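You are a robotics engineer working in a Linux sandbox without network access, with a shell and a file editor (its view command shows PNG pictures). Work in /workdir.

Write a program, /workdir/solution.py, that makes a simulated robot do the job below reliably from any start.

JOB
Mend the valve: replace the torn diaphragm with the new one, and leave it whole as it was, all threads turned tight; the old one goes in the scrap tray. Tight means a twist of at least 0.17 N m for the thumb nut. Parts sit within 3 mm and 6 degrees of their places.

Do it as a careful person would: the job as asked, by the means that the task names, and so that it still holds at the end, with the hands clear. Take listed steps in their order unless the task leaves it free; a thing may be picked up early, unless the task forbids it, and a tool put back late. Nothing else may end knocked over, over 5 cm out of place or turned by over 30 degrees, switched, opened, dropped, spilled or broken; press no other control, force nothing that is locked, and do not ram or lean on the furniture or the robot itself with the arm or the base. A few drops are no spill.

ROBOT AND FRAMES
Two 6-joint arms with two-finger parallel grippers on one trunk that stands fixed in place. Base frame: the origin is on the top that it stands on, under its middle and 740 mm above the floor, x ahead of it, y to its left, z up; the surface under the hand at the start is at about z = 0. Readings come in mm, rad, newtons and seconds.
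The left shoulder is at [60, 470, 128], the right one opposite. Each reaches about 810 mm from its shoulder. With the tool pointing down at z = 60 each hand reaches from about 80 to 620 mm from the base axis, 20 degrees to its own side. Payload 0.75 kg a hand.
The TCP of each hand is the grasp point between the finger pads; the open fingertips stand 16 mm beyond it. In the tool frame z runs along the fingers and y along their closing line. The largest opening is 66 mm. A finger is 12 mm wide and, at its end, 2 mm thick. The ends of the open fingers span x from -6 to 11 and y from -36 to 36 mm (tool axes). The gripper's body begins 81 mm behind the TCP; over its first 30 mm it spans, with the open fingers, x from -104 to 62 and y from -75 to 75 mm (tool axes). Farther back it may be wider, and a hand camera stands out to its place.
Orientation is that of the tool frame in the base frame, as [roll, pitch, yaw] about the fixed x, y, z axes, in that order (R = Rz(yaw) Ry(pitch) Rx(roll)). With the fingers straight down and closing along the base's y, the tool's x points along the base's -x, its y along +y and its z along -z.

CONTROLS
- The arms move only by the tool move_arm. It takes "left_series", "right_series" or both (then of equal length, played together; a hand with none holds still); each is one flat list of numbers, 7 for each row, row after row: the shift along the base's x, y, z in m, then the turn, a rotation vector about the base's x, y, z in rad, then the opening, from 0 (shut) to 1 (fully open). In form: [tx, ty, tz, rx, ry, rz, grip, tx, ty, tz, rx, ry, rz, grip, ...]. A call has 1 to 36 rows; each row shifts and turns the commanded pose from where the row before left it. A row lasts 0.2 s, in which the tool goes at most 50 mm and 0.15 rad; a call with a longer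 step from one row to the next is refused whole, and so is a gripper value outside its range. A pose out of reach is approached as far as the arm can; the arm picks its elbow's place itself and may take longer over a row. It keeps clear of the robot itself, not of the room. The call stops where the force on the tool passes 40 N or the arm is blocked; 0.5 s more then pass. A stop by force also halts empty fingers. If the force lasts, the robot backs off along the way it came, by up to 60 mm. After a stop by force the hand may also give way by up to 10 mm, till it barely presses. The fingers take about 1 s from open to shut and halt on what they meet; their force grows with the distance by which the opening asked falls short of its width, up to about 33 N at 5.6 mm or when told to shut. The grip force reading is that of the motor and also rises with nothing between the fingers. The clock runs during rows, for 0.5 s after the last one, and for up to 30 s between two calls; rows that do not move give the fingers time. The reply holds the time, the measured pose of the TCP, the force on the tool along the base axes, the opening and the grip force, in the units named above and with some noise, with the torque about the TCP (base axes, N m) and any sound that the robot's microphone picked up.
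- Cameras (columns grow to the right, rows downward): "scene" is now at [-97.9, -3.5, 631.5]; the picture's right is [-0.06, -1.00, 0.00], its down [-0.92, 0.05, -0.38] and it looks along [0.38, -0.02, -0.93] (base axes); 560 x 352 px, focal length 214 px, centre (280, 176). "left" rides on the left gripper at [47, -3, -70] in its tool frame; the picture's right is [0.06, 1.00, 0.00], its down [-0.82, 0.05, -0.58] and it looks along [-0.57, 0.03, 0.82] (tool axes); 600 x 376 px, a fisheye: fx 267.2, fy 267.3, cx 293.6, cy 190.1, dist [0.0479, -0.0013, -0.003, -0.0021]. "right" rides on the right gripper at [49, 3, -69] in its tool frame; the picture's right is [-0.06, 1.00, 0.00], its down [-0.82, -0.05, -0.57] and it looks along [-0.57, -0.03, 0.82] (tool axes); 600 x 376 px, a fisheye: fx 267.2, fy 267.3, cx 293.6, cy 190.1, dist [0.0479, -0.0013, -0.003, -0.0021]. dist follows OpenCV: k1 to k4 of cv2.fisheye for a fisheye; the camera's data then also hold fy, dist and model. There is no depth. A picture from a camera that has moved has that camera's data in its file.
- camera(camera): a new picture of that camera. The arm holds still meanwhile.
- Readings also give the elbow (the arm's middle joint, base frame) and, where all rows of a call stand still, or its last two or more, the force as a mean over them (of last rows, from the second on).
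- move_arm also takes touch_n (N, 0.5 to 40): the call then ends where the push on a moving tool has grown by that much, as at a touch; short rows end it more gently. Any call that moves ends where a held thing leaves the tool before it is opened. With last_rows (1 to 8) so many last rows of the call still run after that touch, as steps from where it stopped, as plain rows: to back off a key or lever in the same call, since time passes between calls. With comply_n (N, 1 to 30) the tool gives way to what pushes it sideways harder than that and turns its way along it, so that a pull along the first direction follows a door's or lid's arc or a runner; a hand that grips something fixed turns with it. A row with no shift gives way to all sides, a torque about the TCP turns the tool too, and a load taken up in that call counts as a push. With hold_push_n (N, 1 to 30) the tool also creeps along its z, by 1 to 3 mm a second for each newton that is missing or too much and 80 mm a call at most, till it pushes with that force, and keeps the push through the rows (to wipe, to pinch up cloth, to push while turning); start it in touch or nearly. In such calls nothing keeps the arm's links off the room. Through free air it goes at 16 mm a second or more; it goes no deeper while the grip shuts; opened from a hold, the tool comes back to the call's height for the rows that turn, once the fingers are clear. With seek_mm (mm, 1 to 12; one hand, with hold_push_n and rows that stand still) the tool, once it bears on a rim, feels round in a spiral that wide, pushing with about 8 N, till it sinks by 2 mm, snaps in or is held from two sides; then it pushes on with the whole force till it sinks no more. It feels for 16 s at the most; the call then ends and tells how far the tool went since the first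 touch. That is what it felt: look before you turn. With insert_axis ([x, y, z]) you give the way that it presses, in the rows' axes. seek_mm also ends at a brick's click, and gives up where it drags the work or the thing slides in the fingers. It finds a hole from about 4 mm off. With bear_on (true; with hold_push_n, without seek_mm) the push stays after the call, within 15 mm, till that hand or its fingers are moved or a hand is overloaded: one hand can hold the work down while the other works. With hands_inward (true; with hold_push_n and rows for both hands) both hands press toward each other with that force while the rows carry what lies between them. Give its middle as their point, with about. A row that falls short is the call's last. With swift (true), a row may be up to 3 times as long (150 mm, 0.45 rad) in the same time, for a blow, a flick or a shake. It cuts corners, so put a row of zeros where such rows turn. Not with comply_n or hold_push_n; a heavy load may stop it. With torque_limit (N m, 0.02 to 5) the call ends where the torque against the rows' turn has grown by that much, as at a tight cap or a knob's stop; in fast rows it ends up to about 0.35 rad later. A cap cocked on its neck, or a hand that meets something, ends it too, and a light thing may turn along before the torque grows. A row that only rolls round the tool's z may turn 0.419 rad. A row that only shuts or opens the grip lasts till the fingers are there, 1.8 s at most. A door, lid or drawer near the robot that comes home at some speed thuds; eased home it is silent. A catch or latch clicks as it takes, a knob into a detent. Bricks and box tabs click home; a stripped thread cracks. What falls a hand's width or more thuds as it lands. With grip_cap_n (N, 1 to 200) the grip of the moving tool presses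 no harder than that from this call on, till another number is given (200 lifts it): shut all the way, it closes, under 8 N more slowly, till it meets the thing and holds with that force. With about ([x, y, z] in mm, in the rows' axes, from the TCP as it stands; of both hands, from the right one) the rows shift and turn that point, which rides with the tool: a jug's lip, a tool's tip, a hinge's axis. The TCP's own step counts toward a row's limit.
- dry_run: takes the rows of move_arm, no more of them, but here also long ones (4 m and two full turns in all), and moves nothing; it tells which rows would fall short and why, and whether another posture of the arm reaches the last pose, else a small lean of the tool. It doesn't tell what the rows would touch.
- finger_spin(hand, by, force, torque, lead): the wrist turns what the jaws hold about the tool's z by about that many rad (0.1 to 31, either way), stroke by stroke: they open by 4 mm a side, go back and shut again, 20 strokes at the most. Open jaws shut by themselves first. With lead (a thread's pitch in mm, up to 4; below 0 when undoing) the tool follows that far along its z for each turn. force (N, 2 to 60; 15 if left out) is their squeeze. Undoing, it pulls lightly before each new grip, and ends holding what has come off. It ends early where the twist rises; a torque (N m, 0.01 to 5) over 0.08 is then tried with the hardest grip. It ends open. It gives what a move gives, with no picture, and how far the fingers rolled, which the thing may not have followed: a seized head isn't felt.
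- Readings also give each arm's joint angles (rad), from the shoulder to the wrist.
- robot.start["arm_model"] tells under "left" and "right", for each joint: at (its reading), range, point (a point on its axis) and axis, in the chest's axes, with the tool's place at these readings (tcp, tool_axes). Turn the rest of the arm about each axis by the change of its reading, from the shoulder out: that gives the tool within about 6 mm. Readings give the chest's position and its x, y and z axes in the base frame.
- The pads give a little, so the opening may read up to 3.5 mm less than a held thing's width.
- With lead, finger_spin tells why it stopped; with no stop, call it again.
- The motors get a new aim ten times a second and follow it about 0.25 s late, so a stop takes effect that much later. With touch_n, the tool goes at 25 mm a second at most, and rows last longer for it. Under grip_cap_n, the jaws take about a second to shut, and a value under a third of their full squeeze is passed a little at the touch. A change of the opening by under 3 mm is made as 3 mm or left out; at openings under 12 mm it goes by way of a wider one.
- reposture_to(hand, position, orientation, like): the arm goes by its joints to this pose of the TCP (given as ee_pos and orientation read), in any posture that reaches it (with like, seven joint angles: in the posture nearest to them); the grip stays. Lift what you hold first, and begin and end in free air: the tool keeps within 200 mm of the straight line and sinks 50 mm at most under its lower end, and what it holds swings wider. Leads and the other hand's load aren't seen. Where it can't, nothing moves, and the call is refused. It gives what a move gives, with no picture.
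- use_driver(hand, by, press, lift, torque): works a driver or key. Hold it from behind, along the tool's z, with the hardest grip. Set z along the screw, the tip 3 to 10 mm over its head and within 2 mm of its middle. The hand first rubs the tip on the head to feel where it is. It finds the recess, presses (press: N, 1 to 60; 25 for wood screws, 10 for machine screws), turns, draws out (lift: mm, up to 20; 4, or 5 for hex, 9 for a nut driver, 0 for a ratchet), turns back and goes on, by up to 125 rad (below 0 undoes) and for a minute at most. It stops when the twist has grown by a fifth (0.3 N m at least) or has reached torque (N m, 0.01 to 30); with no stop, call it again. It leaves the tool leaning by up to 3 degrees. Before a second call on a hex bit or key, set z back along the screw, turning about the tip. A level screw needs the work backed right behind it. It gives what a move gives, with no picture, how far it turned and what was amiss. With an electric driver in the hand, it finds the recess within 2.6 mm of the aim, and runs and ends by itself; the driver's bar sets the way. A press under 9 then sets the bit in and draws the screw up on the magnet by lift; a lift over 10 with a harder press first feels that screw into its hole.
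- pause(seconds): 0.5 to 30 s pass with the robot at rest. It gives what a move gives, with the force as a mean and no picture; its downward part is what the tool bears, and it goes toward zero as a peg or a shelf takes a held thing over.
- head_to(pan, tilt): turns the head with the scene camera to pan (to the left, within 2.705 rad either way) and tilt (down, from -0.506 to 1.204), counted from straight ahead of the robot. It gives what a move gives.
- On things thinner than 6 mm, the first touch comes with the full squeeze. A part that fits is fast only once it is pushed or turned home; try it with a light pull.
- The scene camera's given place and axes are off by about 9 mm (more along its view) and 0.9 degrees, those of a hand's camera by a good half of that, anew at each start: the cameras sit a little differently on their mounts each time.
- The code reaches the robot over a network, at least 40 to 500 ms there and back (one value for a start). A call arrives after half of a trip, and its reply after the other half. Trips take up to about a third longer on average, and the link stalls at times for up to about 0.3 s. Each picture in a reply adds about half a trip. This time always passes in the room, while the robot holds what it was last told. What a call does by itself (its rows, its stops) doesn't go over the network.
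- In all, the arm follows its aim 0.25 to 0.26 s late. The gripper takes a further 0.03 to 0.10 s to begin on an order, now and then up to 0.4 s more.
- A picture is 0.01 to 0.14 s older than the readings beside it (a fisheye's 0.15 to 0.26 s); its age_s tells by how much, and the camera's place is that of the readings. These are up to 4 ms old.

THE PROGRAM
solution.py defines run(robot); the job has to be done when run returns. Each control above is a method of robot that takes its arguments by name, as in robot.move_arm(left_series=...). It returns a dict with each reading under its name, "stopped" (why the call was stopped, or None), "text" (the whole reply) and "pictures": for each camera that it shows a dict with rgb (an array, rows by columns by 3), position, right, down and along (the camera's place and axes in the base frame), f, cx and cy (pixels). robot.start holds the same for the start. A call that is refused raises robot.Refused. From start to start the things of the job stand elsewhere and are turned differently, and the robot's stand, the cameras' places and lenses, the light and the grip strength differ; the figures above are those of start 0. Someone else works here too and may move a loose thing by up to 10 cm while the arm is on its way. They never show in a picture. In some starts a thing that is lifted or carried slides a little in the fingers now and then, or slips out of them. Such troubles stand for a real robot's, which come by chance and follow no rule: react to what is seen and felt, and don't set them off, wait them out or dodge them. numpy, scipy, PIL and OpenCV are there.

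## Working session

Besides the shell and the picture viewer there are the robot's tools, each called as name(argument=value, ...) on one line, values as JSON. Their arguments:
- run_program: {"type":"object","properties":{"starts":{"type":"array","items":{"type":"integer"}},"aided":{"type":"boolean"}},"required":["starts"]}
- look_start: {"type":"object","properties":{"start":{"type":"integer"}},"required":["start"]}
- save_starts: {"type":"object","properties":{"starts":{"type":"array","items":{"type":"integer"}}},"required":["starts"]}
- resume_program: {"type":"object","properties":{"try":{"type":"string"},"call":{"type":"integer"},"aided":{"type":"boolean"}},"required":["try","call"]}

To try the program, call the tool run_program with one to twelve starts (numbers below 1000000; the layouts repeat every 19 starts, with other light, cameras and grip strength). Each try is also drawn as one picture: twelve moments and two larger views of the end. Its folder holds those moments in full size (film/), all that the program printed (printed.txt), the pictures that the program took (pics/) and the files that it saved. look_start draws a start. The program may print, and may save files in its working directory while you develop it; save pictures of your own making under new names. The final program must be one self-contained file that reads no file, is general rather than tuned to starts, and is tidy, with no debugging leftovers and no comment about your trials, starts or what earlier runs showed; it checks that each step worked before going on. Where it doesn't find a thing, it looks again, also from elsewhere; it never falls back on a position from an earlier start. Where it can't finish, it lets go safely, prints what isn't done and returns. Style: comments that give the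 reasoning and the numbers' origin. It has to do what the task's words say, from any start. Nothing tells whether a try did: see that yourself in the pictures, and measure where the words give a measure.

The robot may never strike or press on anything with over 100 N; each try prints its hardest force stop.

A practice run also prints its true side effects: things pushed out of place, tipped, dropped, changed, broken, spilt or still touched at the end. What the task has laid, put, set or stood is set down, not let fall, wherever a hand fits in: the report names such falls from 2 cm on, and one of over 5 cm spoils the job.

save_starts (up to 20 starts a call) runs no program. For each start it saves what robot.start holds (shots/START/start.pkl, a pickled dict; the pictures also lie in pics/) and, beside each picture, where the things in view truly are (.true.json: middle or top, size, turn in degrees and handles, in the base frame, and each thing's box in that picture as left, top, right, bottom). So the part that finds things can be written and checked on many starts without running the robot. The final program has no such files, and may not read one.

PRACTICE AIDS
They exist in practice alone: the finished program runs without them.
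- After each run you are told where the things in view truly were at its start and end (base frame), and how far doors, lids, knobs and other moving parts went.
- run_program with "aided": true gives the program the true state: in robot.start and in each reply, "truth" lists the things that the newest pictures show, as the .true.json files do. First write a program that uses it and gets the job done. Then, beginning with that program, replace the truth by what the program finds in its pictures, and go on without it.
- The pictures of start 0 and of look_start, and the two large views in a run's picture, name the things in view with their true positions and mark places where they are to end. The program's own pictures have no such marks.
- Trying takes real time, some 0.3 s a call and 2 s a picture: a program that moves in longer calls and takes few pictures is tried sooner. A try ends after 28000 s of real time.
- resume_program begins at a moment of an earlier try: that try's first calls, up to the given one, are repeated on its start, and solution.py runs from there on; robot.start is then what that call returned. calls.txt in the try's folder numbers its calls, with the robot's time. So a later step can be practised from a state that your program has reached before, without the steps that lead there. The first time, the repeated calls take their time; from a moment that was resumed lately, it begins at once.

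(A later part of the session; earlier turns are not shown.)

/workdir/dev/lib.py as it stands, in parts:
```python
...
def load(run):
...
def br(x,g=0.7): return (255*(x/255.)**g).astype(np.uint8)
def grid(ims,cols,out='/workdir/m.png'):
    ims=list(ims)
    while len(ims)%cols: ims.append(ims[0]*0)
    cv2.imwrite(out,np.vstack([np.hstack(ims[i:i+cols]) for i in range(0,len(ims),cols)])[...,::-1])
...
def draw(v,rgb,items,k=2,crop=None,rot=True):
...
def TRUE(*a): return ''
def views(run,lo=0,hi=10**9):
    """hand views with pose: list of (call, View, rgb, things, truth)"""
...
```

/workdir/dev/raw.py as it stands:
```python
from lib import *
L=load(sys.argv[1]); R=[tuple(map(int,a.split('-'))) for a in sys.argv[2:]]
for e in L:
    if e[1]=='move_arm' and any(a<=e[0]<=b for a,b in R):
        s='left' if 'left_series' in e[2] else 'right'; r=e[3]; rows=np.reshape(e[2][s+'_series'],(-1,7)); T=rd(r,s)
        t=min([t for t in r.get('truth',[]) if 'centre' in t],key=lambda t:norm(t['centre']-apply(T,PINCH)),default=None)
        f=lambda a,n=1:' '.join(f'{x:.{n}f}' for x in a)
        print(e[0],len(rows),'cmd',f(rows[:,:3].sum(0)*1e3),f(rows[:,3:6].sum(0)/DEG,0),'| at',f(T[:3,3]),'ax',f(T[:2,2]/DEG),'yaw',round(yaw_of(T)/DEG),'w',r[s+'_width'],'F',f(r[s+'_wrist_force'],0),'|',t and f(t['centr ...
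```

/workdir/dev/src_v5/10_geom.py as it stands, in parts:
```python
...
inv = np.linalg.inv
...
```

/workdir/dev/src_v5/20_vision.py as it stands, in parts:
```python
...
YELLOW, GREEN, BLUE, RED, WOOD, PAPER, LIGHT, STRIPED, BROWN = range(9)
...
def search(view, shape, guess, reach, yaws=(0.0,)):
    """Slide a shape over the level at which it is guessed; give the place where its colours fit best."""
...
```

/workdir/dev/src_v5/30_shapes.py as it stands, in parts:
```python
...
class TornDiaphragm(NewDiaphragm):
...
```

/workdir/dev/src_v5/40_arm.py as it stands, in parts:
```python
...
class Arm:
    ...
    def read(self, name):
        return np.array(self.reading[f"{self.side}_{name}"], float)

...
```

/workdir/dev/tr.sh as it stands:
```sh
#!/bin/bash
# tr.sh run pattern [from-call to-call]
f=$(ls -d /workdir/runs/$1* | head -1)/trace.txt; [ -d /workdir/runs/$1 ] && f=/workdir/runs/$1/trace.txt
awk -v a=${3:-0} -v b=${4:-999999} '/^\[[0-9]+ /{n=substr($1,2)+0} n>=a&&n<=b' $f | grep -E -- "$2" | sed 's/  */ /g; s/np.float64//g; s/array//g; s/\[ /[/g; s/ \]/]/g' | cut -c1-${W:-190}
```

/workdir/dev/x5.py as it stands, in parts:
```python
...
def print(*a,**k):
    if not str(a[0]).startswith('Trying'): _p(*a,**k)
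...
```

run_program(starts=[500,501,502,503,504,505,506,507,508,509,510,511])

```text
start 500: the program ran to its end; ended at 2130 s after 1455 calls; force stops 0; side effects: none; picture: runs/040_start500/film.png
truly, at the start (base frame, mm): new diaphragm middle [114.0, 117.0, 12.0], turned -58.0 degrees; valve bonnet middle [310.0, 150.0, 106.0], turned -90.0 degrees; thumb nut middle [268.0, 192.0, 85.0], turned -90.0 degrees; thumb nut middle [352.0, 192.0, 85.0], turned -90.0 degrees; thumb nut middle [268.0, 108.0, 85.0], turned -90.0 degrees; thumb nut middle [352.0, 108.0, 85.0], turned -90.0 degrees; scrap tray top [324.0, -69.0, 4.0], turned -133.0 degrees; leaflet middle [547.0, 110.0, 133.0], turned -92.0 degrees
truly, at the end (base frame, mm): valve bonnet middle [311.0, 151.0, 106.0], turned -90.0 degrees; thumb nut middle [268.0, 192.0, 86.0], turned 0.0 degrees; thumb nut middle [352.0, 192.0, 86.0], turned -121.0 degrees; thumb nut middle [268.0, 108.0, 86.0], turned -126.0 degrees; thumb nut middle [352.0, 108.0, 86.0], turned -114.0 degrees; torn diaphragm middle [321.0, -67.0, 16.0], turned 93.0 degrees; scrap tray top [324.0, -69.0, 4.0], turned -133.0 degrees
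Trying again: the thumb nut is not where it was.
ALL DONE

start 501: the program ran to its end; ended at 2159 s after 1514 calls; force stops 0; side effects: none; picture: runs/040_start501/film.png
truly, at the start (base frame, mm): new diaphragm middle [246.0, 37.0, 12.0], turned 97.0 degrees; valve bonnet middle [160.0, 100.0, 106.0], turned -90.0 degrees; thumb nut middle [118.0, 142.0, 85.0], turned -90.0 degrees; thumb nut middle [202.0, 142.0, 85.0], turned -90.0 degrees; thumb nut middle [118.0, 58.0, 85.0], turned -90.0 degrees; thumb nut middle [202.0, 58.0, 85.0], turned -90.0 degrees; scrap tray top [130.0, -230.0, 4.0], turned -90.0 degrees; leaflet middle [409.0, 218.0, 133.0], turned -88.0 degrees; scrap tray middle [130.0, -230.0, 11.0], turned -90.0 degrees
truly, at the end (base frame, mm): valve bonnet middle [160.0, 101.0, 106.0], turned -90.0 degrees; thumb nut middle [118.0, 142.0, 86.0], turned -123.0 degrees; thumb nut middle [202.0, 142.0, 86.0], turned -91.0 degrees; thumb nut middle [118.0, 58.0, 86.0], turned -81.0 degrees; thumb nut middle [202.0, 58.0, 86.0], turned -109.0 degrees; torn diaphragm middle [130.0, -236.0, 16.0], turned 45.0 degrees; scrap tray top [130.0, -230.0, 4.0], turned -90.0 degrees; leaflet middle [409.0, 218.0, 133.0], turned -88.0 degrees; scrap tray middle [130.0, -230.0, 11.0], turned -90.0 degrees
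ALL DONE

start 502: the program ran to its end; ended at 1983 s after 1364 calls; force stops 0; side effects: none; picture: runs/040_start502/film.png
truly, at the start (base frame, mm): new diaphragm middle [147.0, -33.0, 12.0], turned -53.0 degrees; valve bonnet middle [210.0, 150.0, 106.0], turned -90.0 degrees; thumb nut middle [168.0, 192.0, 85.0], turned -90.0 degrees; thumb nut middle [252.0, 192.0, 85.0], turned -90.0 degrees; thumb nut middle [168.0, 108.0, 85.0], turned -90.0 degrees; thumb nut middle [252.0, 108.0, 85.0], turned -90.0 degrees; scrap tray top [180.0, -180.0, 4.0], turned -90.0 degrees; leaflet middle [478.0, 152.0, 133.0], turned -96.0 degrees; scrap tray middle [180.0, -180.0, 11.0], turned -90.0 degrees
truly, at the end (base frame, mm): valve bonnet middle [211.0, 151.0, 106.0], turned -91.0 degrees; thumb nut middle [168.0, 192.0, 86.0], turned -66.0 degrees; thumb nut middle [252.0, 192.0, 86.0], turned -82.0 degrees; thumb nut middle [168.0, 108.0, 86.0], turned -77.0 degrees; thumb nut middle [252.0, 108.0, 86.0], turned -106.0 degrees; torn diaphragm middle [181.0, -186.0, 16.0], turned -131.0 degrees; scrap tray top [180.0, -180.0, 4.0], turned -90.0 degrees; scrap tray middle [180.0, -180.0, 11.0], turned -90.0 degrees
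ALL DONE

start 503: the program ran to its end; ended at 2594 s after 1444 calls; force stops 0; side effects: none; picture: runs/040_start503/film.png
truly, at the start (base frame, mm): new diaphragm middle [107.0, -112.0, 12.0], turned -28.0 degrees; valve bonnet middle [160.0, 100.0, 106.0], turned -90.0 degrees; thumb nut middle [118.0, 142.0, 85.0], turned -90.0 degrees; thumb nut middle [202.0, 142.0, 85.0], turned -90.0 degrees; thumb nut middle [118.0, 58.0, 85.0], turned -90.0 degrees; thumb nut middle [202.0, 58.0, 85.0], turned -90.0 degrees; scrap tray top [130.0, -230.0, 4.0], turned -90.0 degrees; leaflet middle [384.0, 229.0, 133.0], turned -81.0 degrees; scrap tray middle [130.0, -230.0, 11.0], turned -90.0 degrees
truly, at the end (base frame, mm): valve bonnet middle [159.0, 100.0, 106.0], turned -90.0 degrees; thumb nut middle [118.0, 142.0, 86.0], turned -81.0 degrees; thumb nut middle [202.0, 142.0, 86.0], turned -91.0 degrees; thumb nut middle [118.0, 58.0, 86.0], turned -64.0 degrees; thumb nut middle [202.0, 58.0, 86.0], turned -106.0 degrees; torn diaphragm middle [128.0, -237.0, 16.0], turned 46.0 degrees; scrap tray top [130.0, -230.0, 4.0], turned -90.0 degrees; leaflet middle [384.0, 229.0, 133.0], turned -81.0 degrees; scrap tray middle [130.0, -230.0, 11.0], turned -90.0 degrees
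Trying again: the thumb nut is not where it was.
ALL DONE

start 504: the program ran to its end; ended at 2711 s after 1444 calls; force stops 0; side effects: none; picture: runs/040_start504/film.png
truly, at the start (base frame, mm): new diaphragm middle [119.0, -46.0, 12.0], turned 129.0 degrees; valve bonnet middle [210.0, 150.0, 106.0], turned -90.0 degrees; thumb nut middle [168.0, 192.0, 85.0], turned -90.0 degrees; thumb nut middle [252.0, 192.0, 85.0], turned -90.0 degrees; thumb nut middle [168.0, 108.0, 85.0], turned -90.0 degrees; thumb nut middle [252.0, 108.0, 85.0], turned -90.0 degrees; scrap tray top [180.0, -180.0, 4.0], turned -90.0 degrees; leaflet middle [430.0, 74.0, 133.0], turned -100.0 degrees; scrap tray middle [180.0, -180.0, 11.0], turned -90.0 degrees
truly, at the end (base frame, mm): valve bonnet middle [210.0, 150.0, 106.0], turned -90.0 degrees; thumb nut middle [168.0, 192.0, 86.0], turned -81.0 degrees; thumb nut middle [252.0, 192.0, 86.0], turned -48.0 degrees; thumb nut middle [168.0, 108.0, 86.0], turned -123.0 degrees; thumb nut middle [252.0, 108.0, 86.0], turned -106.0 degrees; torn diaphragm middle [179.0, -182.0, 16.0], turned -130.0 degrees; scrap tray top [180.0, -178.0, 4.0], turned -90.0 degrees; scrap tray middle [180.0, -178.0, 11.0], turned -90.0 degrees
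Trying again: the thumb nut slipped out of the fingers.
ALL DONE

start 505: the program ran to its end; ended at 2127 s after 1412 calls; force stops 0; side effects: none; picture: runs/040_start505/film.png
truly, at the start (base frame, mm): new diaphragm middle [384.0, 24.0, 12.0], turned 97.0 degrees; valve bonnet middle [260.0, 100.0, 106.0], turned -90.0 degrees; thumb nut middle [218.0, 142.0, 85.0], turned -90.0 degrees; thumb nut middle [302.0, 142.0, 85.0], turned -90.0 degrees; thumb nut middle [218.0, 58.0, 85.0], turned -90.0 degrees; thumb nut middle [302.0, 58.0, 85.0], turned -90.0 degrees; scrap tray top [197.0, -118.0, 4.0], turned 83.0 degrees; scrap tray middle [197.0, -118.0, 11.0], turned 83.0 degrees; leaflet middle [556.0, 108.0, 133.0], turned -90.0 degrees
truly, at the end (base frame, mm): valve bonnet middle [260.0, 99.0, 106.0], turned -90.0 degrees; thumb nut middle [218.0, 142.0, 86.0], turned -83.0 degrees; thumb nut middle [302.0, 142.0, 86.0], turned -93.0 degrees; thumb nut middle [218.0, 58.0, 86.0], turned -81.0 degrees; thumb nut middle [302.0, 58.0, 86.0], turned -101.0 degrees; torn diaphragm middle [197.0, -117.0, 16.0], turned 53.0 degrees; scrap tray top [198.0, -118.0, 4.0], turned 83.0 degrees
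ALL DONE

start 506: the program ran to its end; ended at 2727 s after 1516 calls; force stops 0; side effects: none; picture: runs/040_start506/film.png
truly, at the start (base frame, mm): new diaphragm middle [169.0, -35.0, 12.0], turned -150.0 degrees; valve bonnet middle [210.0, 150.0, 106.0], turned -90.0 degrees; thumb nut middle [168.0, 192.0, 85.0], turned -90.0 degrees; thumb nut middle [252.0, 192.0, 85.0], turned -90.0 degrees; thumb nut middle [168.0, 108.0, 85.0], turned -90.0 degrees; thumb nut middle [252.0, 108.0, 85.0], turned -90.0 degrees; scrap tray top [180.0, -180.0, 4.0], turned -90.0 degrees; leaflet middle [465.0, 149.0, 133.0], turned -89.0 degrees; scrap tray middle [180.0, -180.0, 11.0], turned -90.0 degrees
truly, at the end (base frame, mm): valve bonnet middle [210.0, 150.0, 106.0], turned -89.0 degrees; thumb nut middle [168.0, 192.0, 86.0], turned -95.0 degrees; thumb nut middle [252.0, 192.0, 86.0], turned 149.0 degrees; thumb nut middle [168.0, 108.0, 86.0], turned -78.0 degrees; thumb nut middle [252.0, 108.0, 86.0], turned -121.0 degrees; torn diaphragm middle [179.0, -180.0, 16.0], turned 59.0 degrees; scrap tray top [180.0, -180.0, 4.0], turned -90.0 degrees; leaflet middle [465.0, 149.0, 133.0], turned -89.0 degrees; scrap tray middle [180.0, -180.0, 11.0], turned -90.0 degrees
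Trying again: the thumb nut slipped out of the fingers.
ALL DONE

start 507: the program ran to its end; ended at 2292 s after 1485 calls; force stops 0; side effects: none; picture: runs/040_start507/film.png
truly, at the start (base frame, mm): new diaphragm middle [271.0, -164.0, 12.0], turned 29.0 degrees; valve bonnet middle [160.0, 100.0, 106.0], turned -90.0 degrees; thumb nut middle [118.0, 142.0, 85.0], turned -90.0 degrees; thumb nut middle [202.0, 142.0, 85.0], turned -90.0 degrees; thumb nut middle [118.0, 58.0, 85.0], turned -90.0 degrees; thumb nut middle [202.0, 58.0, 85.0], turned -90.0 degrees; scrap tray top [108.0, -133.0, 4.0], turned 15.0 degrees; leaflet middle [383.0, 248.0, 133.0], turned -96.0 degrees; scrap tray middle [108.0, -133.0, 11.0], turned 15.0 degrees
truly, at the end (base frame, mm): valve bonnet middle [161.0, 100.0, 106.0], turned -90.0 degrees; thumb nut middle [118.0, 142.0, 86.0], turned -113.0 degrees; thumb nut middle [202.0, 142.0, 86.0], turned -77.0 degrees; thumb nut middle [118.0, 58.0, 86.0], turned -126.0 degrees; thumb nut middle [202.0, 58.0, 86.0], turned -83.0 degrees; torn diaphragm middle [109.0, -137.0, 16.0], turned -104.0 degrees; scrap tray top [108.0, -134.0, 4.0], turned 15.0 degrees; leaflet middle [383.0, 248.0, 133.0], turned -96.0 degrees
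Trying again: the spring slipped out of the fingers.
ALL DONE

start 508: the program ran to its end; ended at 2280 s after 1384 calls; force stops 0; side effects: none; picture: runs/040_start508/film.png
truly, at the start (base frame, mm): new diaphragm middle [243.0, -24.0, 12.0], turned -25.0 degrees; valve bonnet middle [160.0, 150.0, 106.0], turned -90.0 degrees; thumb nut middle [118.0, 192.0, 85.0], turned -90.0 degrees; thumb nut middle [202.0, 192.0, 85.0], turned -90.0 degrees; thumb nut middle [118.0, 108.0, 85.0], turned -90.0 degrees; thumb nut middle [202.0, 108.0, 85.0], turned -90.0 degrees; scrap tray top [130.0, -180.0, 4.0], turned -90.0 degrees; leaflet middle [363.0, 319.0, 133.0], turned -100.0 degrees
truly, at the end (base frame, mm): valve bonnet middle [160.0, 150.0, 106.0], turned -89.0 degrees; thumb nut middle [118.0, 192.0, 86.0], turned -112.0 degrees; thumb nut middle [202.0, 192.0, 86.0], turned -125.0 degrees; thumb nut middle [118.0, 108.0, 86.0], turned -75.0 degrees; thumb nut middle [202.0, 108.0, 86.0], turned -122.0 degrees; torn diaphragm middle [130.0, -182.0, 16.0], turned -133.0 degrees; scrap tray top [131.0, -179.0, 4.0], turned -90.0 degrees; leaflet middle [363.0, 319.0, 133.0], turned -100.0 degrees
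ALL DONE

start 509: the program ran to its end; ended at 2130 s after 1550 calls; force stops 0; side effects: none; picture: runs/040_start509/film.png
truly, at the start (base frame, mm): new diaphragm middle [366.0, 129.0, 12.0], turned 38.0 degrees; valve bonnet middle [260.0, 100.0, 106.0], turned -90.0 degrees; thumb nut middle [218.0, 142.0, 85.0], turned -90.0 degrees; thumb nut middle [302.0, 142.0, 85.0], turned -90.0 degrees; thumb nut middle [218.0, 58.0, 85.0], turned -90.0 degrees; thumb nut middle [302.0, 58.0, 85.0], turned -90.0 degrees; scrap tray top [220.0, -136.0, 4.0], turned 79.0 degrees; scrap tray middle [220.0, -136.0, 11.0], turned 79.0 degrees; leaflet middle [540.0, 164.0, 133.0], turned -86.0 degrees
truly, at the end (base frame, mm): valve bonnet middle [261.0, 99.0, 106.0], turned -90.0 degrees; thumb nut middle [218.0, 142.0, 86.0], turned -81.0 degrees; thumb nut middle [302.0, 142.0, 86.0], turned -128.0 degrees; thumb nut middle [218.0, 58.0, 86.0], turned -76.0 degrees; thumb nut middle [302.0, 58.0, 86.0], turned -104.0 degrees; torn diaphragm middle [220.0, -136.0, 16.0], turned 48.0 degrees; scrap tray top [220.0, -137.0, 4.0], turned 79.0 degrees
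Trying again: the bonnet slipped out of the fingers.
ALL DONE

start 510: the program ran to its end; ended at 2178 s after 1552 calls; force stops 0; side effects: none; picture: runs/040_start510/film.png
truly, at the start (base frame, mm): new diaphragm middle [325.0, 127.0, 12.0], turned 158.0 degrees; valve bonnet middle [210.0, 150.0, 106.0], turned -90.0 degrees; thumb nut middle [168.0, 192.0, 85.0], turned -90.0 degrees; thumb nut middle [252.0, 192.0, 85.0], turned -90.0 degrees; thumb nut middle [168.0, 108.0, 85.0], turned -90.0 degrees; thumb nut middle [252.0, 108.0, 85.0], turned -90.0 degrees; scrap tray top [180.0, -180.0, 4.0], turned -90.0 degrees; leaflet middle [490.0, 182.0, 133.0], turned -89.0 degrees; scrap tray middle [180.0, -180.0, 11.0], turned -90.0 degrees
truly, at the end (base frame, mm): valve bonnet middle [211.0, 150.0, 106.0], turned -90.0 degrees; thumb nut middle [168.0, 192.0, 86.0], turned -90.0 degrees; thumb nut middle [252.0, 192.0, 86.0], turned -123.0 degrees; thumb nut middle [168.0, 108.0, 86.0], turned 31.0 degrees; thumb nut middle [252.0, 108.0, 86.0], turned -162.0 degrees; torn diaphragm middle [180.0, -181.0, 16.0], turned 61.0 degrees; scrap tray top [181.0, -179.0, 4.0], turned -90.0 degrees; leaflet middle [490.0, 182.0, 133.0], turned -89.0 degrees
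Trying again: the thumb nut is beside its place.
Trying again: the thumb nut is not where it was.
ALL DONE

start 511: the program ran to its end; ended at 2017 s after 1349 calls; force stops 0; side effects: none; picture: runs/040_start511/film.png
truly, at the start (base frame, mm): new diaphragm middle [266.0, -46.0, 12.0], turned -142.0 degrees; valve bonnet middle [210.0, 150.0, 106.0], turned -90.0 degrees; thumb nut middle [168.0, 192.0, 85.0], turned -90.0 degrees; thumb nut middle [252.0, 192.0, 85.0], turned -90.0 degrees; thumb nut middle [168.0, 108.0, 85.0], turned -90.0 degrees; thumb nut middle [252.0, 108.0, 85.0], turned -90.0 degrees; scrap tray top [180.0, -180.0, 4.0], turned -90.0 degrees; leaflet middle [474.0, 274.0, 133.0], turned -93.0 degrees; scrap tray middle [180.0, -180.0, 11.0], turned -90.0 degrees
truly, at the end (base frame, mm): valve bonnet middle [209.0, 150.0, 106.0], turned -90.0 degrees; thumb nut middle [168.0, 192.0, 86.0], turned -78.0 degrees; thumb nut middle [252.0, 192.0, 86.0], turned -80.0 degrees; thumb nut middle [168.0, 108.0, 86.0], turned -78.0 degrees; thumb nut middle [252.0, 108.0, 86.0], turned -104.0 degrees; torn diaphragm middle [179.0, -190.0, 16.0], turned -135.0 degrees; scrap tray top [180.0, -179.0, 4.0], turned -90.0 degrees; leaflet middle [474.0, 274.0, 133.0], turned -93.0 degrees; scrap tray middle [180.0, -179.0, 11.0], turned -90.0 degrees
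Trying again: the scrap tray is not where it was.
Trying again: the scrap tray is not where it was.
ALL DONE
```

```bash
cd /workdir/dev; for s in 500 501 502 503 504 505 506 507 508 509 510 511; do echo -n "$s "; ./tr.sh 040_start$s 'WRUNG' | sed 's/.*WRUNG//' | tr '\n' ';'; echo; done; grep -h "reply" ../runs/040*/trace.txt | sed 's/^[^{]*//; s/[0-9.]\+/N/g' | cut -c1-150 | sort | uniq -c | sort -rn | head; W=170 ./tr.sh 040_start511 'tray|TROUBLE'
```

```text
500  [0.28 0.32] 4 0.023; [0.27 0.34] 3 0.023; [0.26 0.26] 7 0.023; [0.27 0.32] 3 0.023;
501  [0.24 0.29] 5 0.032; [0.28 0.3] 8 0.032; [0.24 0.24] 3 0.032; [0.23 0.26] 3 0.032;
502  [0.25 0.28] 5 0.029; [0.26 0.29] 3 0.029; [0.25 0.27] 3 0.029; [0.24 0.28] 3 0.029;
503  [0.26 0.29] 4 0.026; [0.23 0.25] 8 0.026; [0.28 0.31] 4 0.026; [0.27 0.28] 4 0.026;
504  [0.24 0.25] 3 0.028; [0.24 0.29] 8 0.028; [0.25 0.28] 4 0.028; [0.26 0.34] 3 0.028;
505  [0.22 0.33] 5 0.029; [0.23 0.28] 8 0.029; [0.29 0.31] 5 0.029; [0.24 0.28] 11 0.029;
506  [0.22 0.24] 7 0.024; [0.23 0.31] 4 0.024; [0.27 0.3] 3 0.024; [0.23 0.31] 9 0.024;
507  [0.32 0.32] 4 0.028; [0.23 0.3] 3 0.028; [0.23 0.24] 3 0.028; [0.28 0.33] 5 0.028;
508  [0.24 0.3] 4 0.022; [0.25 0.25] 2 0.022; [0.22 0.33] 3 0.022; [0.26 0.31] 4 0.022;
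509  [0.25 0.34] 6 0.033; [0.24 0.24] 3 0.033; [0.24 0.28] 3 0.033; [0.24 0.27] 4 0.033;
510  [0.25 0.26] 4 0.027; [0.25 0.25] 12 0.027; [0.26 0.4] 4 0.027; [0.25 0.25] 7 0.027;
511  [0.24 0.31] 4 0.024; [0.29 0.33] 4 0.024; [0.23 0.23] 3 0.024; [0.24 0.24] 4 0.024;
     48 {'stopped': 'stopped in row N (left hand): the torque grew by the amount asked; the commanded pose is now the measured one'}
     10 {'stopped': 'stopped in row N (left hand): it sank and bears again, or is held from two sides; the commanded pose is now the measured one', 'the left 
      3 {'stopped': 'stopped in row N (left hand): the held thing left the tool; the commanded pose is now the measured one'}
      1 {'the left tool went since the first touch': [N, -N, -N]}
      1 {'stopped': 'stopped in row N (left hand): the held thing left the tool; the commanded pose is now the measured one', 'heard': 'thud'}
[8 11s] spot scrap tray [198.34 -193.96 -2.39]
[612 892s] === STEP 7 put the torn diaphragm in the scrap tray cpu 17.811
[613 892s] spot scrap tray [198.36 -193.94 -2.4]
[630 918s] measure scrap tray [-5.26 -20. -0.02 -0. 0. 0.12] 0.5 [193.1 -213.94 -0.02] 
[630 918s] TROUBLE the scrap tray is not where it was
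[632 920s] spot scrap tray [197.89 -193.55 -0.67]
[634 922s] measure scrap tray [-1.26 -0.02 0.11 0.01 0.02 0.43] 0.471 [196.63 -193.57 0.11] 
[634 922s] TROUBLE the scrap tray is not where it was
[636 924s] spot scrap tray [198.07 -193.45 -1.15]
[638 925s] measure scrap tray [-3.24 -8.3 -1.87 0.01 -0.05 0.07] 1.0 [194.83 -201.75 -1.87] 
[1340 1996s] === STEP 19 see that the torn diaphragm is still in the tray cpu 35.175
[1347 2011s] spot scrap tray [189.02 -189.13 -1.41]
```

View /workdir/runs/040_start510/film.png

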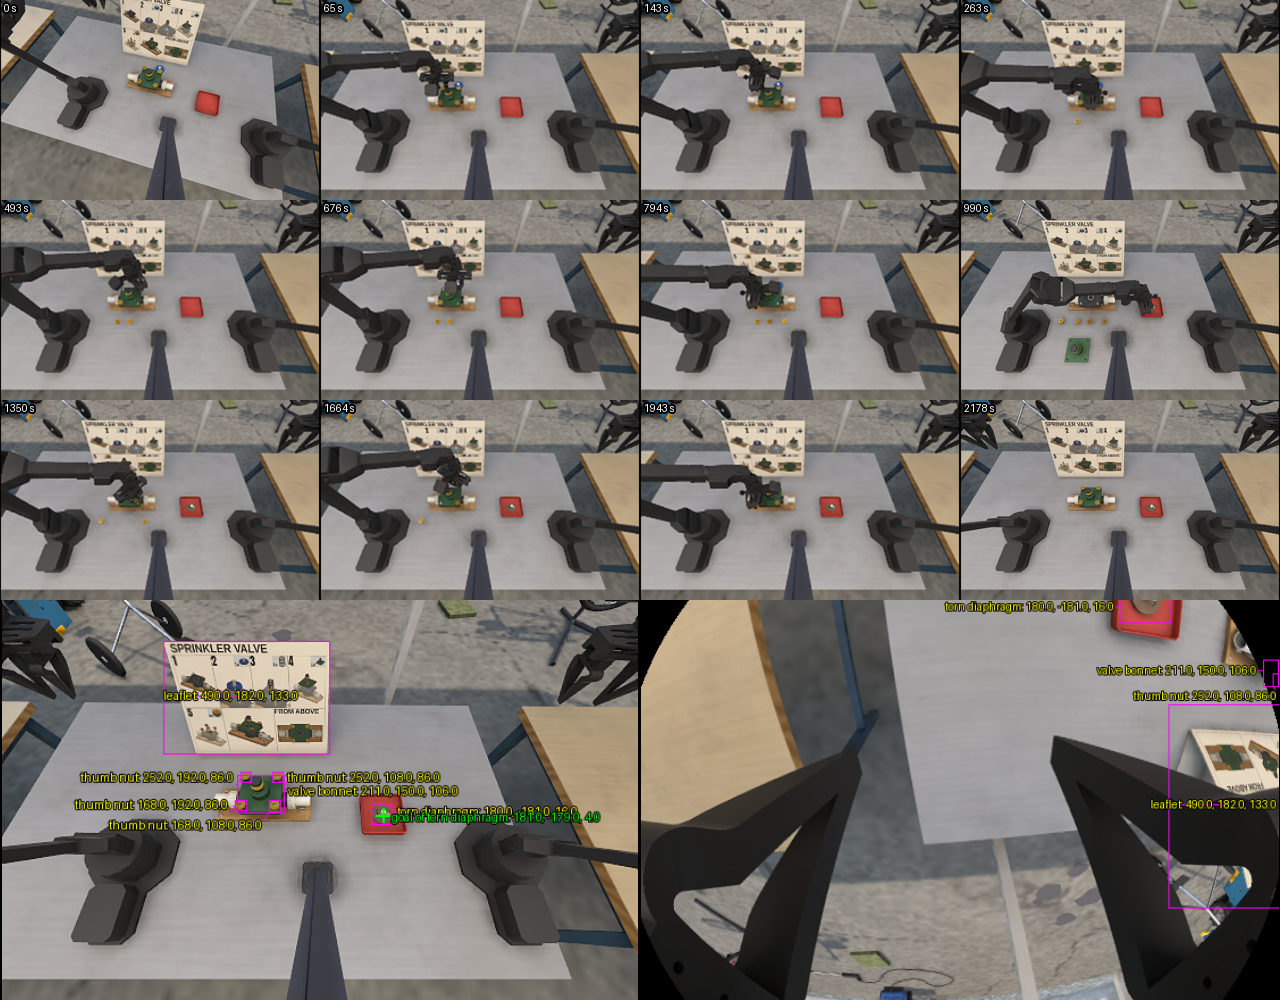

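```bash
cd /workdir/dev; python3 - <<'EOF'
from lib import *
import re
ims=[]
for run,calls in (('040_start511',(630,634,638)),('040_start504',None),('040_start503',None),('040_start505',None)):
    if not calls: calls=[int(l[1:].split()[0]) for l in open(f'/workdir/runs/{run}/trace.txt') if 'measure scrap tray' in l]
    for n,v,rgb,th,tr in views(run,min(calls),max(calls)):
        if n in calls:
            v.hiding=v.fingers+[(inv(v.pose)@p,s) for nm,p in th if nm=='TornDiaphragm' for s in TornDiaphragm.solids]
            ims.append(draw(v,rgb,[(globals()[s],p) for s,p in th if s=='Tray'],1,(60,0,540,376)))
grid(ims,3)
EOF
grep -h "measure scrap tray" ../runs/040*/trace.txt | cut -c1-110;  W=170 ./tr.sh 040_start510 'TROUBLE'
```

```text
[675 963s] measure scrap tray [-5.37  1.64 -1.07  0.27  0.33 -0.46] 1.0 [345.53 -71.86  -1.07] 
[760 1047s] measure scrap tray [-3.55  5.91  0.09  0.1   0.33 -0.22] 1.0 [ 107.92 -236.1     0.09] 
[659 938s] measure scrap tray [-2.09 -0.03  0.28 -0.03  0.03  0.27] 1.0 [ 204.05 -187.34    0.28] 
[662 1167s] measure scrap tray [-3.18  4.29 -0.33 -0.03  0.3  -0.1 ] 1.0 [ 122.92 -247.78   -0.33] 
[695 1253s] measure scrap tray [-2.76  0.07 -0.66  0.21  0.04 -0.12] 1.0 [ 171.82 -188.52   -0.66] 
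[666 994s] measure scrap tray [-1.58 -0.03  0.63  0.07  0.15 -0.39] 1.0 [ 191.84 -117.26    0.63] 
[739 1323s] measure scrap tray [-1.85  0.7   0.26  0.12  0.1  -0.23] 1.0 [ 175.22 -174.42    0.26] 
[777 1178s] measure scrap tray [-1.98 -0.52  0.1  -0.11 -0.01 -0.02] 1.0 [ 109.16 -146.58    0.1 ] 
[637 1067s] measure scrap tray [-0.38  0.05 -1.72  0.17 -0.01 -0.04] 1.0 [ 120.8  -193.73   -1.72] 
[724 973s] measure scrap tray [-3.28  1.86  0.49  0.24  0.25  0.18] 1.0 [ 223.87 -143.34    0.49] 
[701 971s] measure scrap tray [-1.47  0.13 -0.82  0.13  0.32 -0.19] 1.0 [ 183.09 -172.52   -0.82] 
[630 918s] measure scrap tray [ -5.26 -20.    -0.02  -0.     0.     0.12] 0.5 [ 193.1  -213.94   -0.02] 
[634 922s] measure scrap tray [-1.26 -0.02  0.11  0.01  0.02  0.43] 0.471 [ 196.63 -193.57    0.11] 
[638 925s] measure scrap tray [-3.24 -8.3  -1.87  0.01 -0.05  0.07] 1.0 [ 194.83 -201.75   -1.87] 
[992 1350s] TROUBLE the thumb nut is beside its place
[1134 1571s] TROUBLE the thumb nut is not where it was
```

View /workdir/m.png

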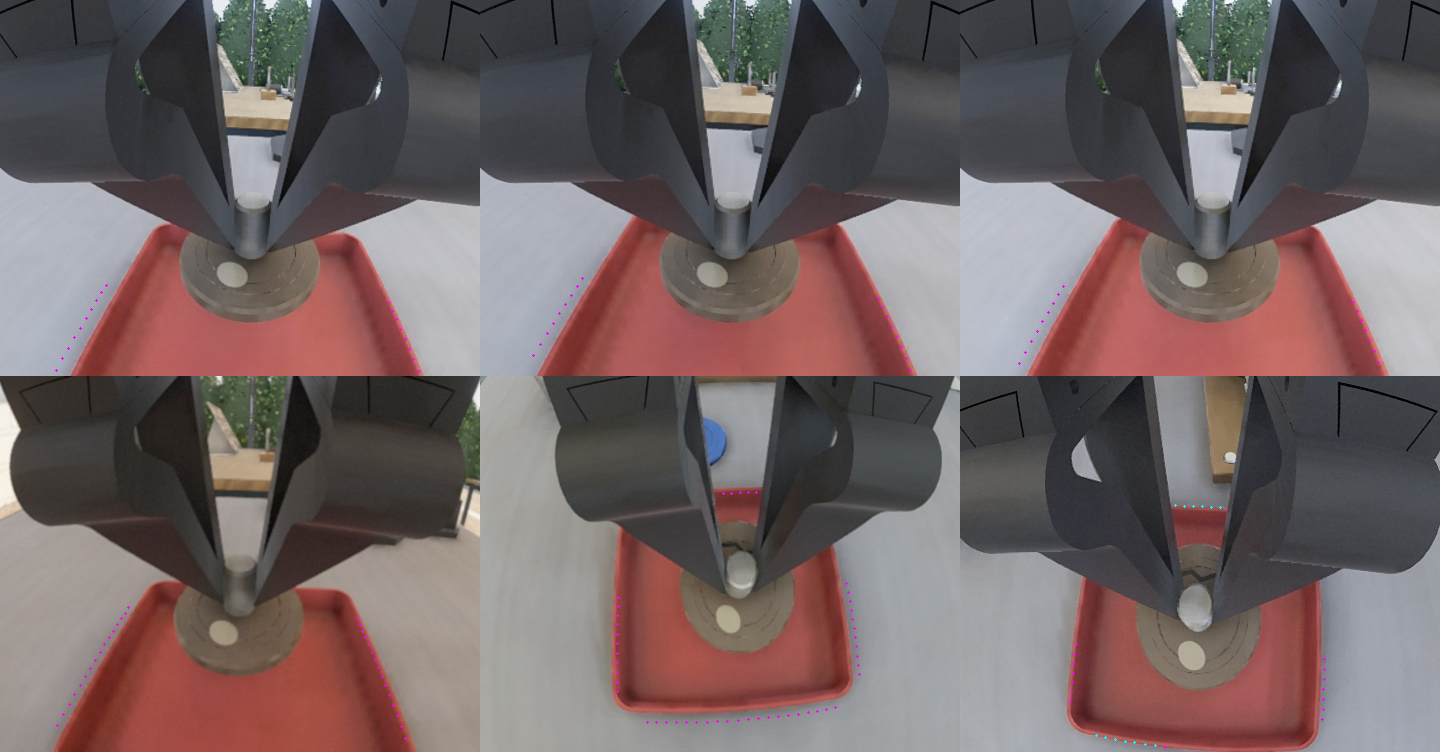

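```bash
cd /workdir/dev; W=200 ./tr.sh 040_start510 '.' 972 1010 | grep -v " lower"; python3 raw.py 040_start510 985-993;  W=200 ./tr.sh 040_start510 'measure|examine' 1125 1160; W=200 ./tr.sh 040_start510 'measure thumb' 0 700
```

```text
[972 1319s] hold thumb nut [-0.18 0.21 -0.04 0.16 -0.73 0.] 0.911 [2.31 0.24 23.88] 
[972 1319s] travel left [183.3 127.72 134.55] 45.017 heights [109, 109, 145, 145, 135]
[978 1330s] aim left [-0.49 -0.47 -0.2 0.03 -0.57 -0.07] 0.851 95
[978 1330s] hold thumb nut [0.37 -0.09 -0.9 -0.25 -0.52 -0.01] 0.965 [2.68 0.16 22.98] 
[983 1335s] settle 4 [-0.11 -0.09 1. -0.14 -0.08 0.08]
[983 1335s] settle 0 [-0.11 -0.09 1. -0.14 -0.08 0.08]
[991 1342s] MOUTH thumb nut [0.4 2.79 7.03 1.04 0.46 -0.15] 
[992 1350s] reply move_arm {'stopped': 'stopped in row 2 (left hand): it sank and bears again, or is held from two sides; the commanded pose is now the measured one', 'the left tool went since the fir
[992 1350s] TROUBLE the thumb nut is beside its place
[993 1352s] travel left [183.56 128.24 133.48] 45.017 heights [143, 143, 133]
[997 1355s] aim left [0.03 0.16 -0.1 0.03 -0.13 -0.19] 0.83 94
[997 1355s] hold thumb nut [0.19 -0.01 0.04 -0.07 2.25 -0.] 0.982 [2.88 0.14 23.02] 
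[999 1358s] settle 1 [-0.41 0.37 -0.38 0.46 0.29 -0.11]
[999 1358s] settle 0 [-0.41 0.37 -0.38 0.46 0.29 -0.11]
[1003 1362s] MOUTH thumb nut [2.16 -2.53 6.62 0.12 -0.29 0.41] 
[1004 1368s] reply move_arm {'stopped': 'stopped in row 2 (left hand): it sank and bears again, or is held from two sides; the commanded pose is now the measured one', 'the left tool went since the fi
[1010 1374s] SEAT [-0.2 -0.33 -0.31 0.46 -0.13 0.62] [-2.7 7.6 17.8] 
985 2 cmd -0.0 0.1 -2.0 0 0 0 | at 174.3 115.1 114.8 ax -0.4 0.6 yaw 43 w 23.8 F -0 -2 0 | None
986 2 cmd -0.0 0.1 -2.0 0 0 0 | at 174.8 115.2 114.8 ax -0.5 0.6 yaw 43 w 23.8 F 0 -2 -1 | None
987 2 cmd -0.0 0.1 -2.0 0 0 0 | at 175.1 115.4 114.6 ax -0.5 0.6 yaw 43 w 23.8 F -0 0 -0 | None
988 2 cmd -0.0 0.1 -2.0 0 0 0 | at 174.9 116.3 113.8 ax -0.6 0.7 yaw 43 w 23.8 F 0 -1 0 | None
989 2 cmd -0.0 0.1 -2.0 0 0 0 | at 174.9 116.2 112.7 ax -0.6 0.8 yaw 43 w 23.8 F -0 3 5 | None
990 2 cmd -0.0 0.1 -2.0 0 0 0 | at 174.9 116.2 112.7 ax -0.6 0.8 yaw 43 w 23.8 F -1 2 6 | None
991 2 cmd -0.0 0.1 -2.0 0 0 0 | at 175.0 116.1 112.8 ax -0.7 1.1 yaw 43 w 23.8 F -2 5 12 | None
992 2 cmd 0.0 0.0 0.0 0 0 0 | at 181.3 120.8 107.1 ax -0.7 1.8 yaw 43 w 23.8 F 1 -1 5 | None
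993 7 cmd 0.3 -0.5 28.7 -0 -0 0 | at 180.7 122.6 127.4 ax -0.8 2.4 yaw 43 w 23.8 F 1 -1 -2 | None
[1125 1560s] reply move_arm {'stopped': 'stopped in row 14 (left hand): the torque grew by the amount asked; the commanded pose is now the measured one'}
[1134 1571s] measure thumb nut [0. 0. 0. 0. 0. 0.] 0.0 [99.44 83.64 -1.33] 
[1155 1620s] examine thumb nut [13. 102. 0.] [(0, (0.98)), (47, (0.59))]
[1160 1640s] measure thumb nut [-0.02 1.88 -2.79 0.39 -0.14 0.] 0.889 [14.7 107.59 -1.92] 
[154 218s] measure thumb nut [-0.22 0.13 -0.94 0.16 -0.47 -0.01] 1.0 [98.69 225.68 -0.94] 
[287 398s] measure thumb nut [-0.16 -0.1 -1.11 0.25 -0.36 -0.] 0.972 [98.04 162.56 -1.11] 
[493 701s] measure thumb nut [-0.02 1. -1.33 -0.13 -0.33 -0.] 0.986 [99.44 83.64 -1.33] 
[631 886s] measure thumb nut [0.09 -0.01 -1.16 -0.2 0.07 -0.01] 0.764 [99.02 309.67 -1.16] 
```

```bash
cd /workdir/dev; python3 - <<'EOF'
from lib import *
run='040_start504'; T=open(f'/workdir/runs/{run}/trace.txt').read().splitlines()
c=lambda key:[int(l[1:].split()[0]) for l in T if key in l]
calls=c('measure new')+c('hold torn')[:1]+c('measure spring')[-1:]
V=views(run,0,max(calls)); ims=[br(rgb)[::-1,::-1] for n,v,rgb,th,tr in V if n in calls]
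best=[]
for run in ('040_start504','040_start508','040_start507','040_start503'):
    for n,v,rgb,th,tr in views(run,0,60): best.append((v.classes[PAPER].mean(),rgb))
best.sort(key=lambda b:-b[0]); ims+=[best[0][1][::-1,::-1]]
L=load('040_start504'); s=[e for e in L if e[1]=='camera' and e[2]['camera']=='scene'][0][3]['pictures']['scene']['rgb']
ims.append(cv2.resize(s[20:145,160:360],(600,376),interpolation=cv2.INTER_CUBIC))
grid(ims,2)
EOF
```

```text
(no output)
```

View /workdir/m.png

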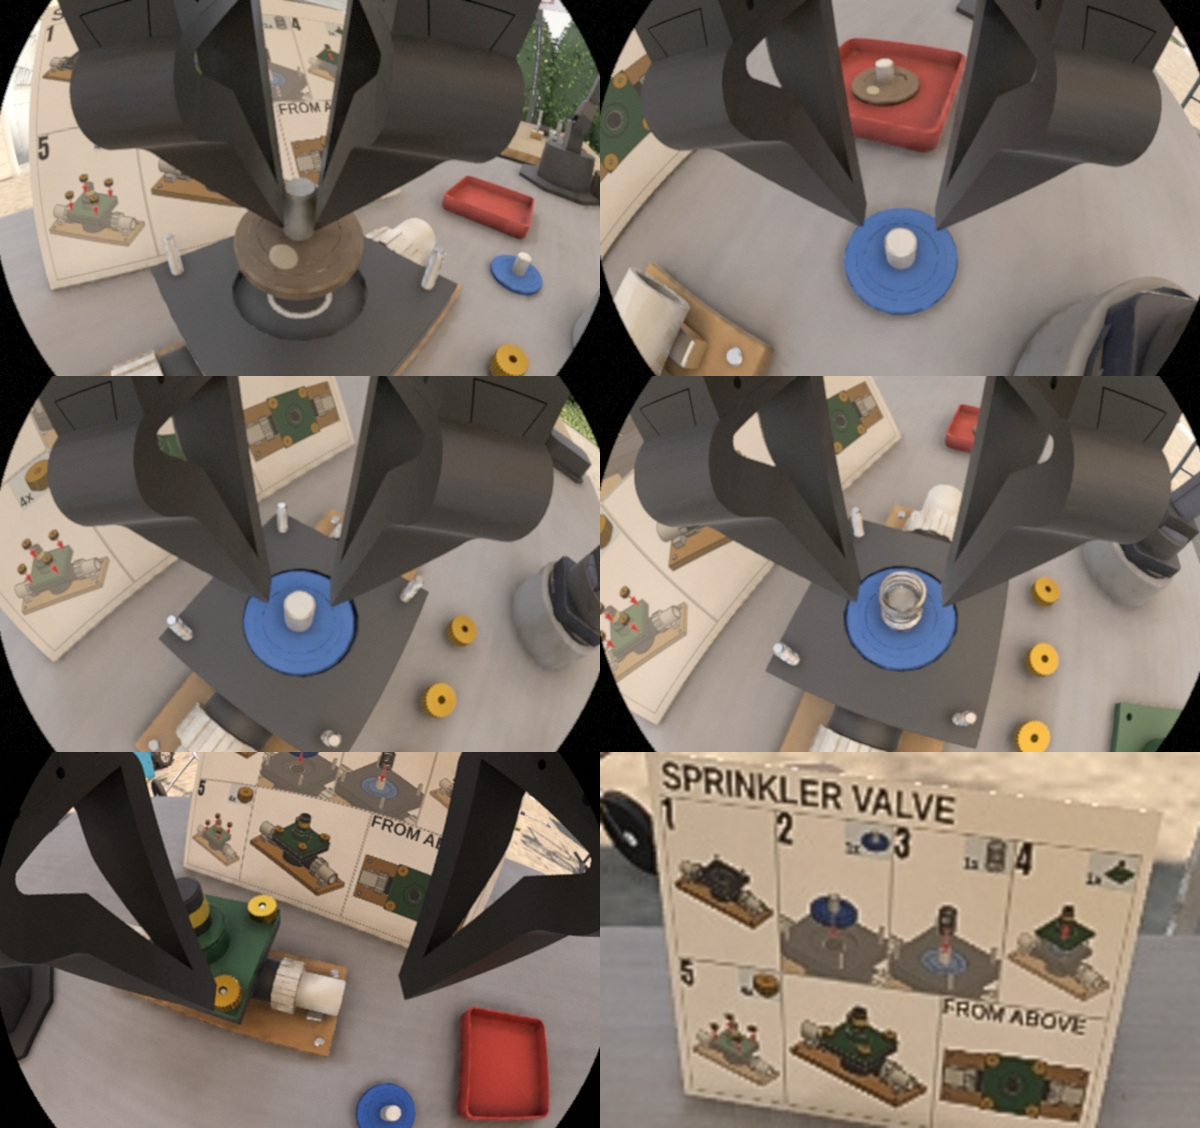

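```bash
cd /workdir/dev; cat > off.py <<'EOF'
# off.py RUNPREFIX: measured offsets of the seated parts from the valve's axis
import sys,glob,re,numpy as np
for d in sorted(sum((glob.glob(f'/workdir/runs/{p}*') for p in sys.argv[1:]),[])):
    T=open(d+'/trace.txt').read().splitlines(); vec=lambda s:np.array(s.split(),float); step=0; o={}
    v=vec(re.search(r'valve \[(.*?)\]',[l for l in T if '] valve [' in l][0])[1])
    for l in T:
        m=re.search(r'=== STEP (\d+)',l)
        if m: step=int(m[1])
        m=re.search(r'measure (new|spring|bonnet).*?\[(.*?)\] ([\d.]+) \[(.*?)\](?: TRUE \[(.*?)\] yaw \S+ tilt (\d+))?',l)
        if m and step in (8,9,10):
            o[m[1]]='%.1f'%np.hypot(*(vec(m[4])-v)[:2])
            if m[5]: t=vec(m[5])[:2]; o[m[1]]+=' (true %s t%s)'%((t-np.round(t,-1)).astype(int),m[6])
    print(d[14:],o)
EOF
python3 off.py 029 030 031 035 039 040 | tr -d "'{}"
```

```text
029_start13 new: 1.0 (true [ 0 -1] t0), spring: 0.8 (true [1 0] t0), bonnet: 0.7 (true [0 1] t0)
029_start15 new: 1.4 (true [-1  0] t0), spring: 1.3 (true [-1  0] t0), bonnet: 0.3 (true [0 0] t0)
029_start16 new: 1.0 (true [-1  0] t0), spring: 1.6 (true [-1  1] t0), bonnet: 1.0 (true [-1  1] t0)
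029_start17 new: 1.4 (true [0 1] t0), spring: 1.0 (true [0 0] t0), bonnet: 0.9 (true [-1  0] t0)
029_start18 new: 1.3 (true [0 1] t0), spring: 1.9 (true [0 1] t0), bonnet: 1.2 (true [1 0] t0)
029_start30 new: 1.4 (true [-1  1] t0), spring: 1.7 (true [-1  1] t0), bonnet: 0.6 (true [0 0] t0)
030_start10 new: 1.7 (true [-1  0] t0), spring: 2.4 (true [-1  1] t0), bonnet: 1.0 (true [1 0] t0)
030_start12 new: 1.6 (true [0 1] t0), spring: 1.0 (true [0 1] t0), bonnet: 0.9 (true [1 1] t0)
030_start41 
030_start47 new: 1.0 (true [1 1] t0), spring: 1.6 (true [1 1] t0), bonnet: 0.5 (true [1 0] t0)
031_start25 new: 1.5 (true [-1  0] t0), spring: 2.1 (true [-1  1] t0), bonnet: 1.0 (true [1 1] t0)
031_start33 
031_start41 new: 1.6 (true [ 0 -1] t0), spring: 1.8 (true [-1 -1] t0), bonnet: 0.3 (true [-1  0] t0)
031_start60 new: 0.9 (true [1 1] t0), spring: 0.7 (true [0 1] t0), bonnet: 0.8 (true [ 0 -1] t0)
035_start100 new: 1.3 (true [0 1] t0), spring: 0.5 (true [0 0] t0), bonnet: 0.7 (true [0 0] t0)
035_start102 new: 1.5 (true [-1  0] t0), spring: 2.7 (true [-1  2] t0), bonnet: 0.6 (true [ 0 -1] t0)
035_start106 new: 1.0 (true [1 1] t0), spring: 2.1 (true [-1  2] t0), bonnet: 1.1 (true [1 0] t0)
035_start109 
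035_start115 new: 1.1 (true [0 1] t0), spring: 1.5 (true [-1  0] t0), bonnet: 1.2 (true [-1 -1] t0)
035_start117 new: 1.5 (true [ 1 -1] t0), spring: 2.1 (true [ 1 -2] t0), bonnet: 1.1 (true [1 1] t0)
039_start102 new: 0.5 (true [ 1 -1] t0), spring: 2.1 (true [0 2] t0), bonnet: 0.9 (true [1 1] t0)
039_start109 new: 1.1 (true [-1  1] t0), spring: 1.4 (true [-1  1] t0), bonnet: 1.2 (true [-1  1] t0)
039_start12 new: 1.2 (true [0 1] t0), spring: 0.5 (true [0 0] t0), bonnet: 1.1 (true [1 0] t0)
039_start41 new: 1.6 (true [ 0 -1] t0), spring: 1.5 (true [ 0 -1] t0), bonnet: 1.3 (true [-1  1] t0)
040_start500 new: 1.6, spring: 1.3, bonnet: 0.9
040_start501 new: 1.6, spring: 2.9, bonnet: 0.8
040_start502 new: 1.9, spring: 2.6, bonnet: 1.0
040_start503 new: 1.1, spring: 2.7, bonnet: 0.6
040_start504 new: 1.2, spring: 0.2, bonnet: 0.3
040_start505 new: 1.6, spring: 1.9, bonnet: 1.2
040_start506 new: 1.3, spring: 0.4, bonnet: 0.5
040_start507 new: 0.9, spring: 2.3, bonnet: 0.9
040_start508 new: 1.2, spring: 1.2, bonnet: 0.2
040_start509 new: 1.1, spring: 1.3, bonnet: 0.7
040_start510 new: 1.0, spring: 2.2, bonnet: 0.8
040_start511 new: 1.8, spring: 0.8, bonnet: 0.8
```

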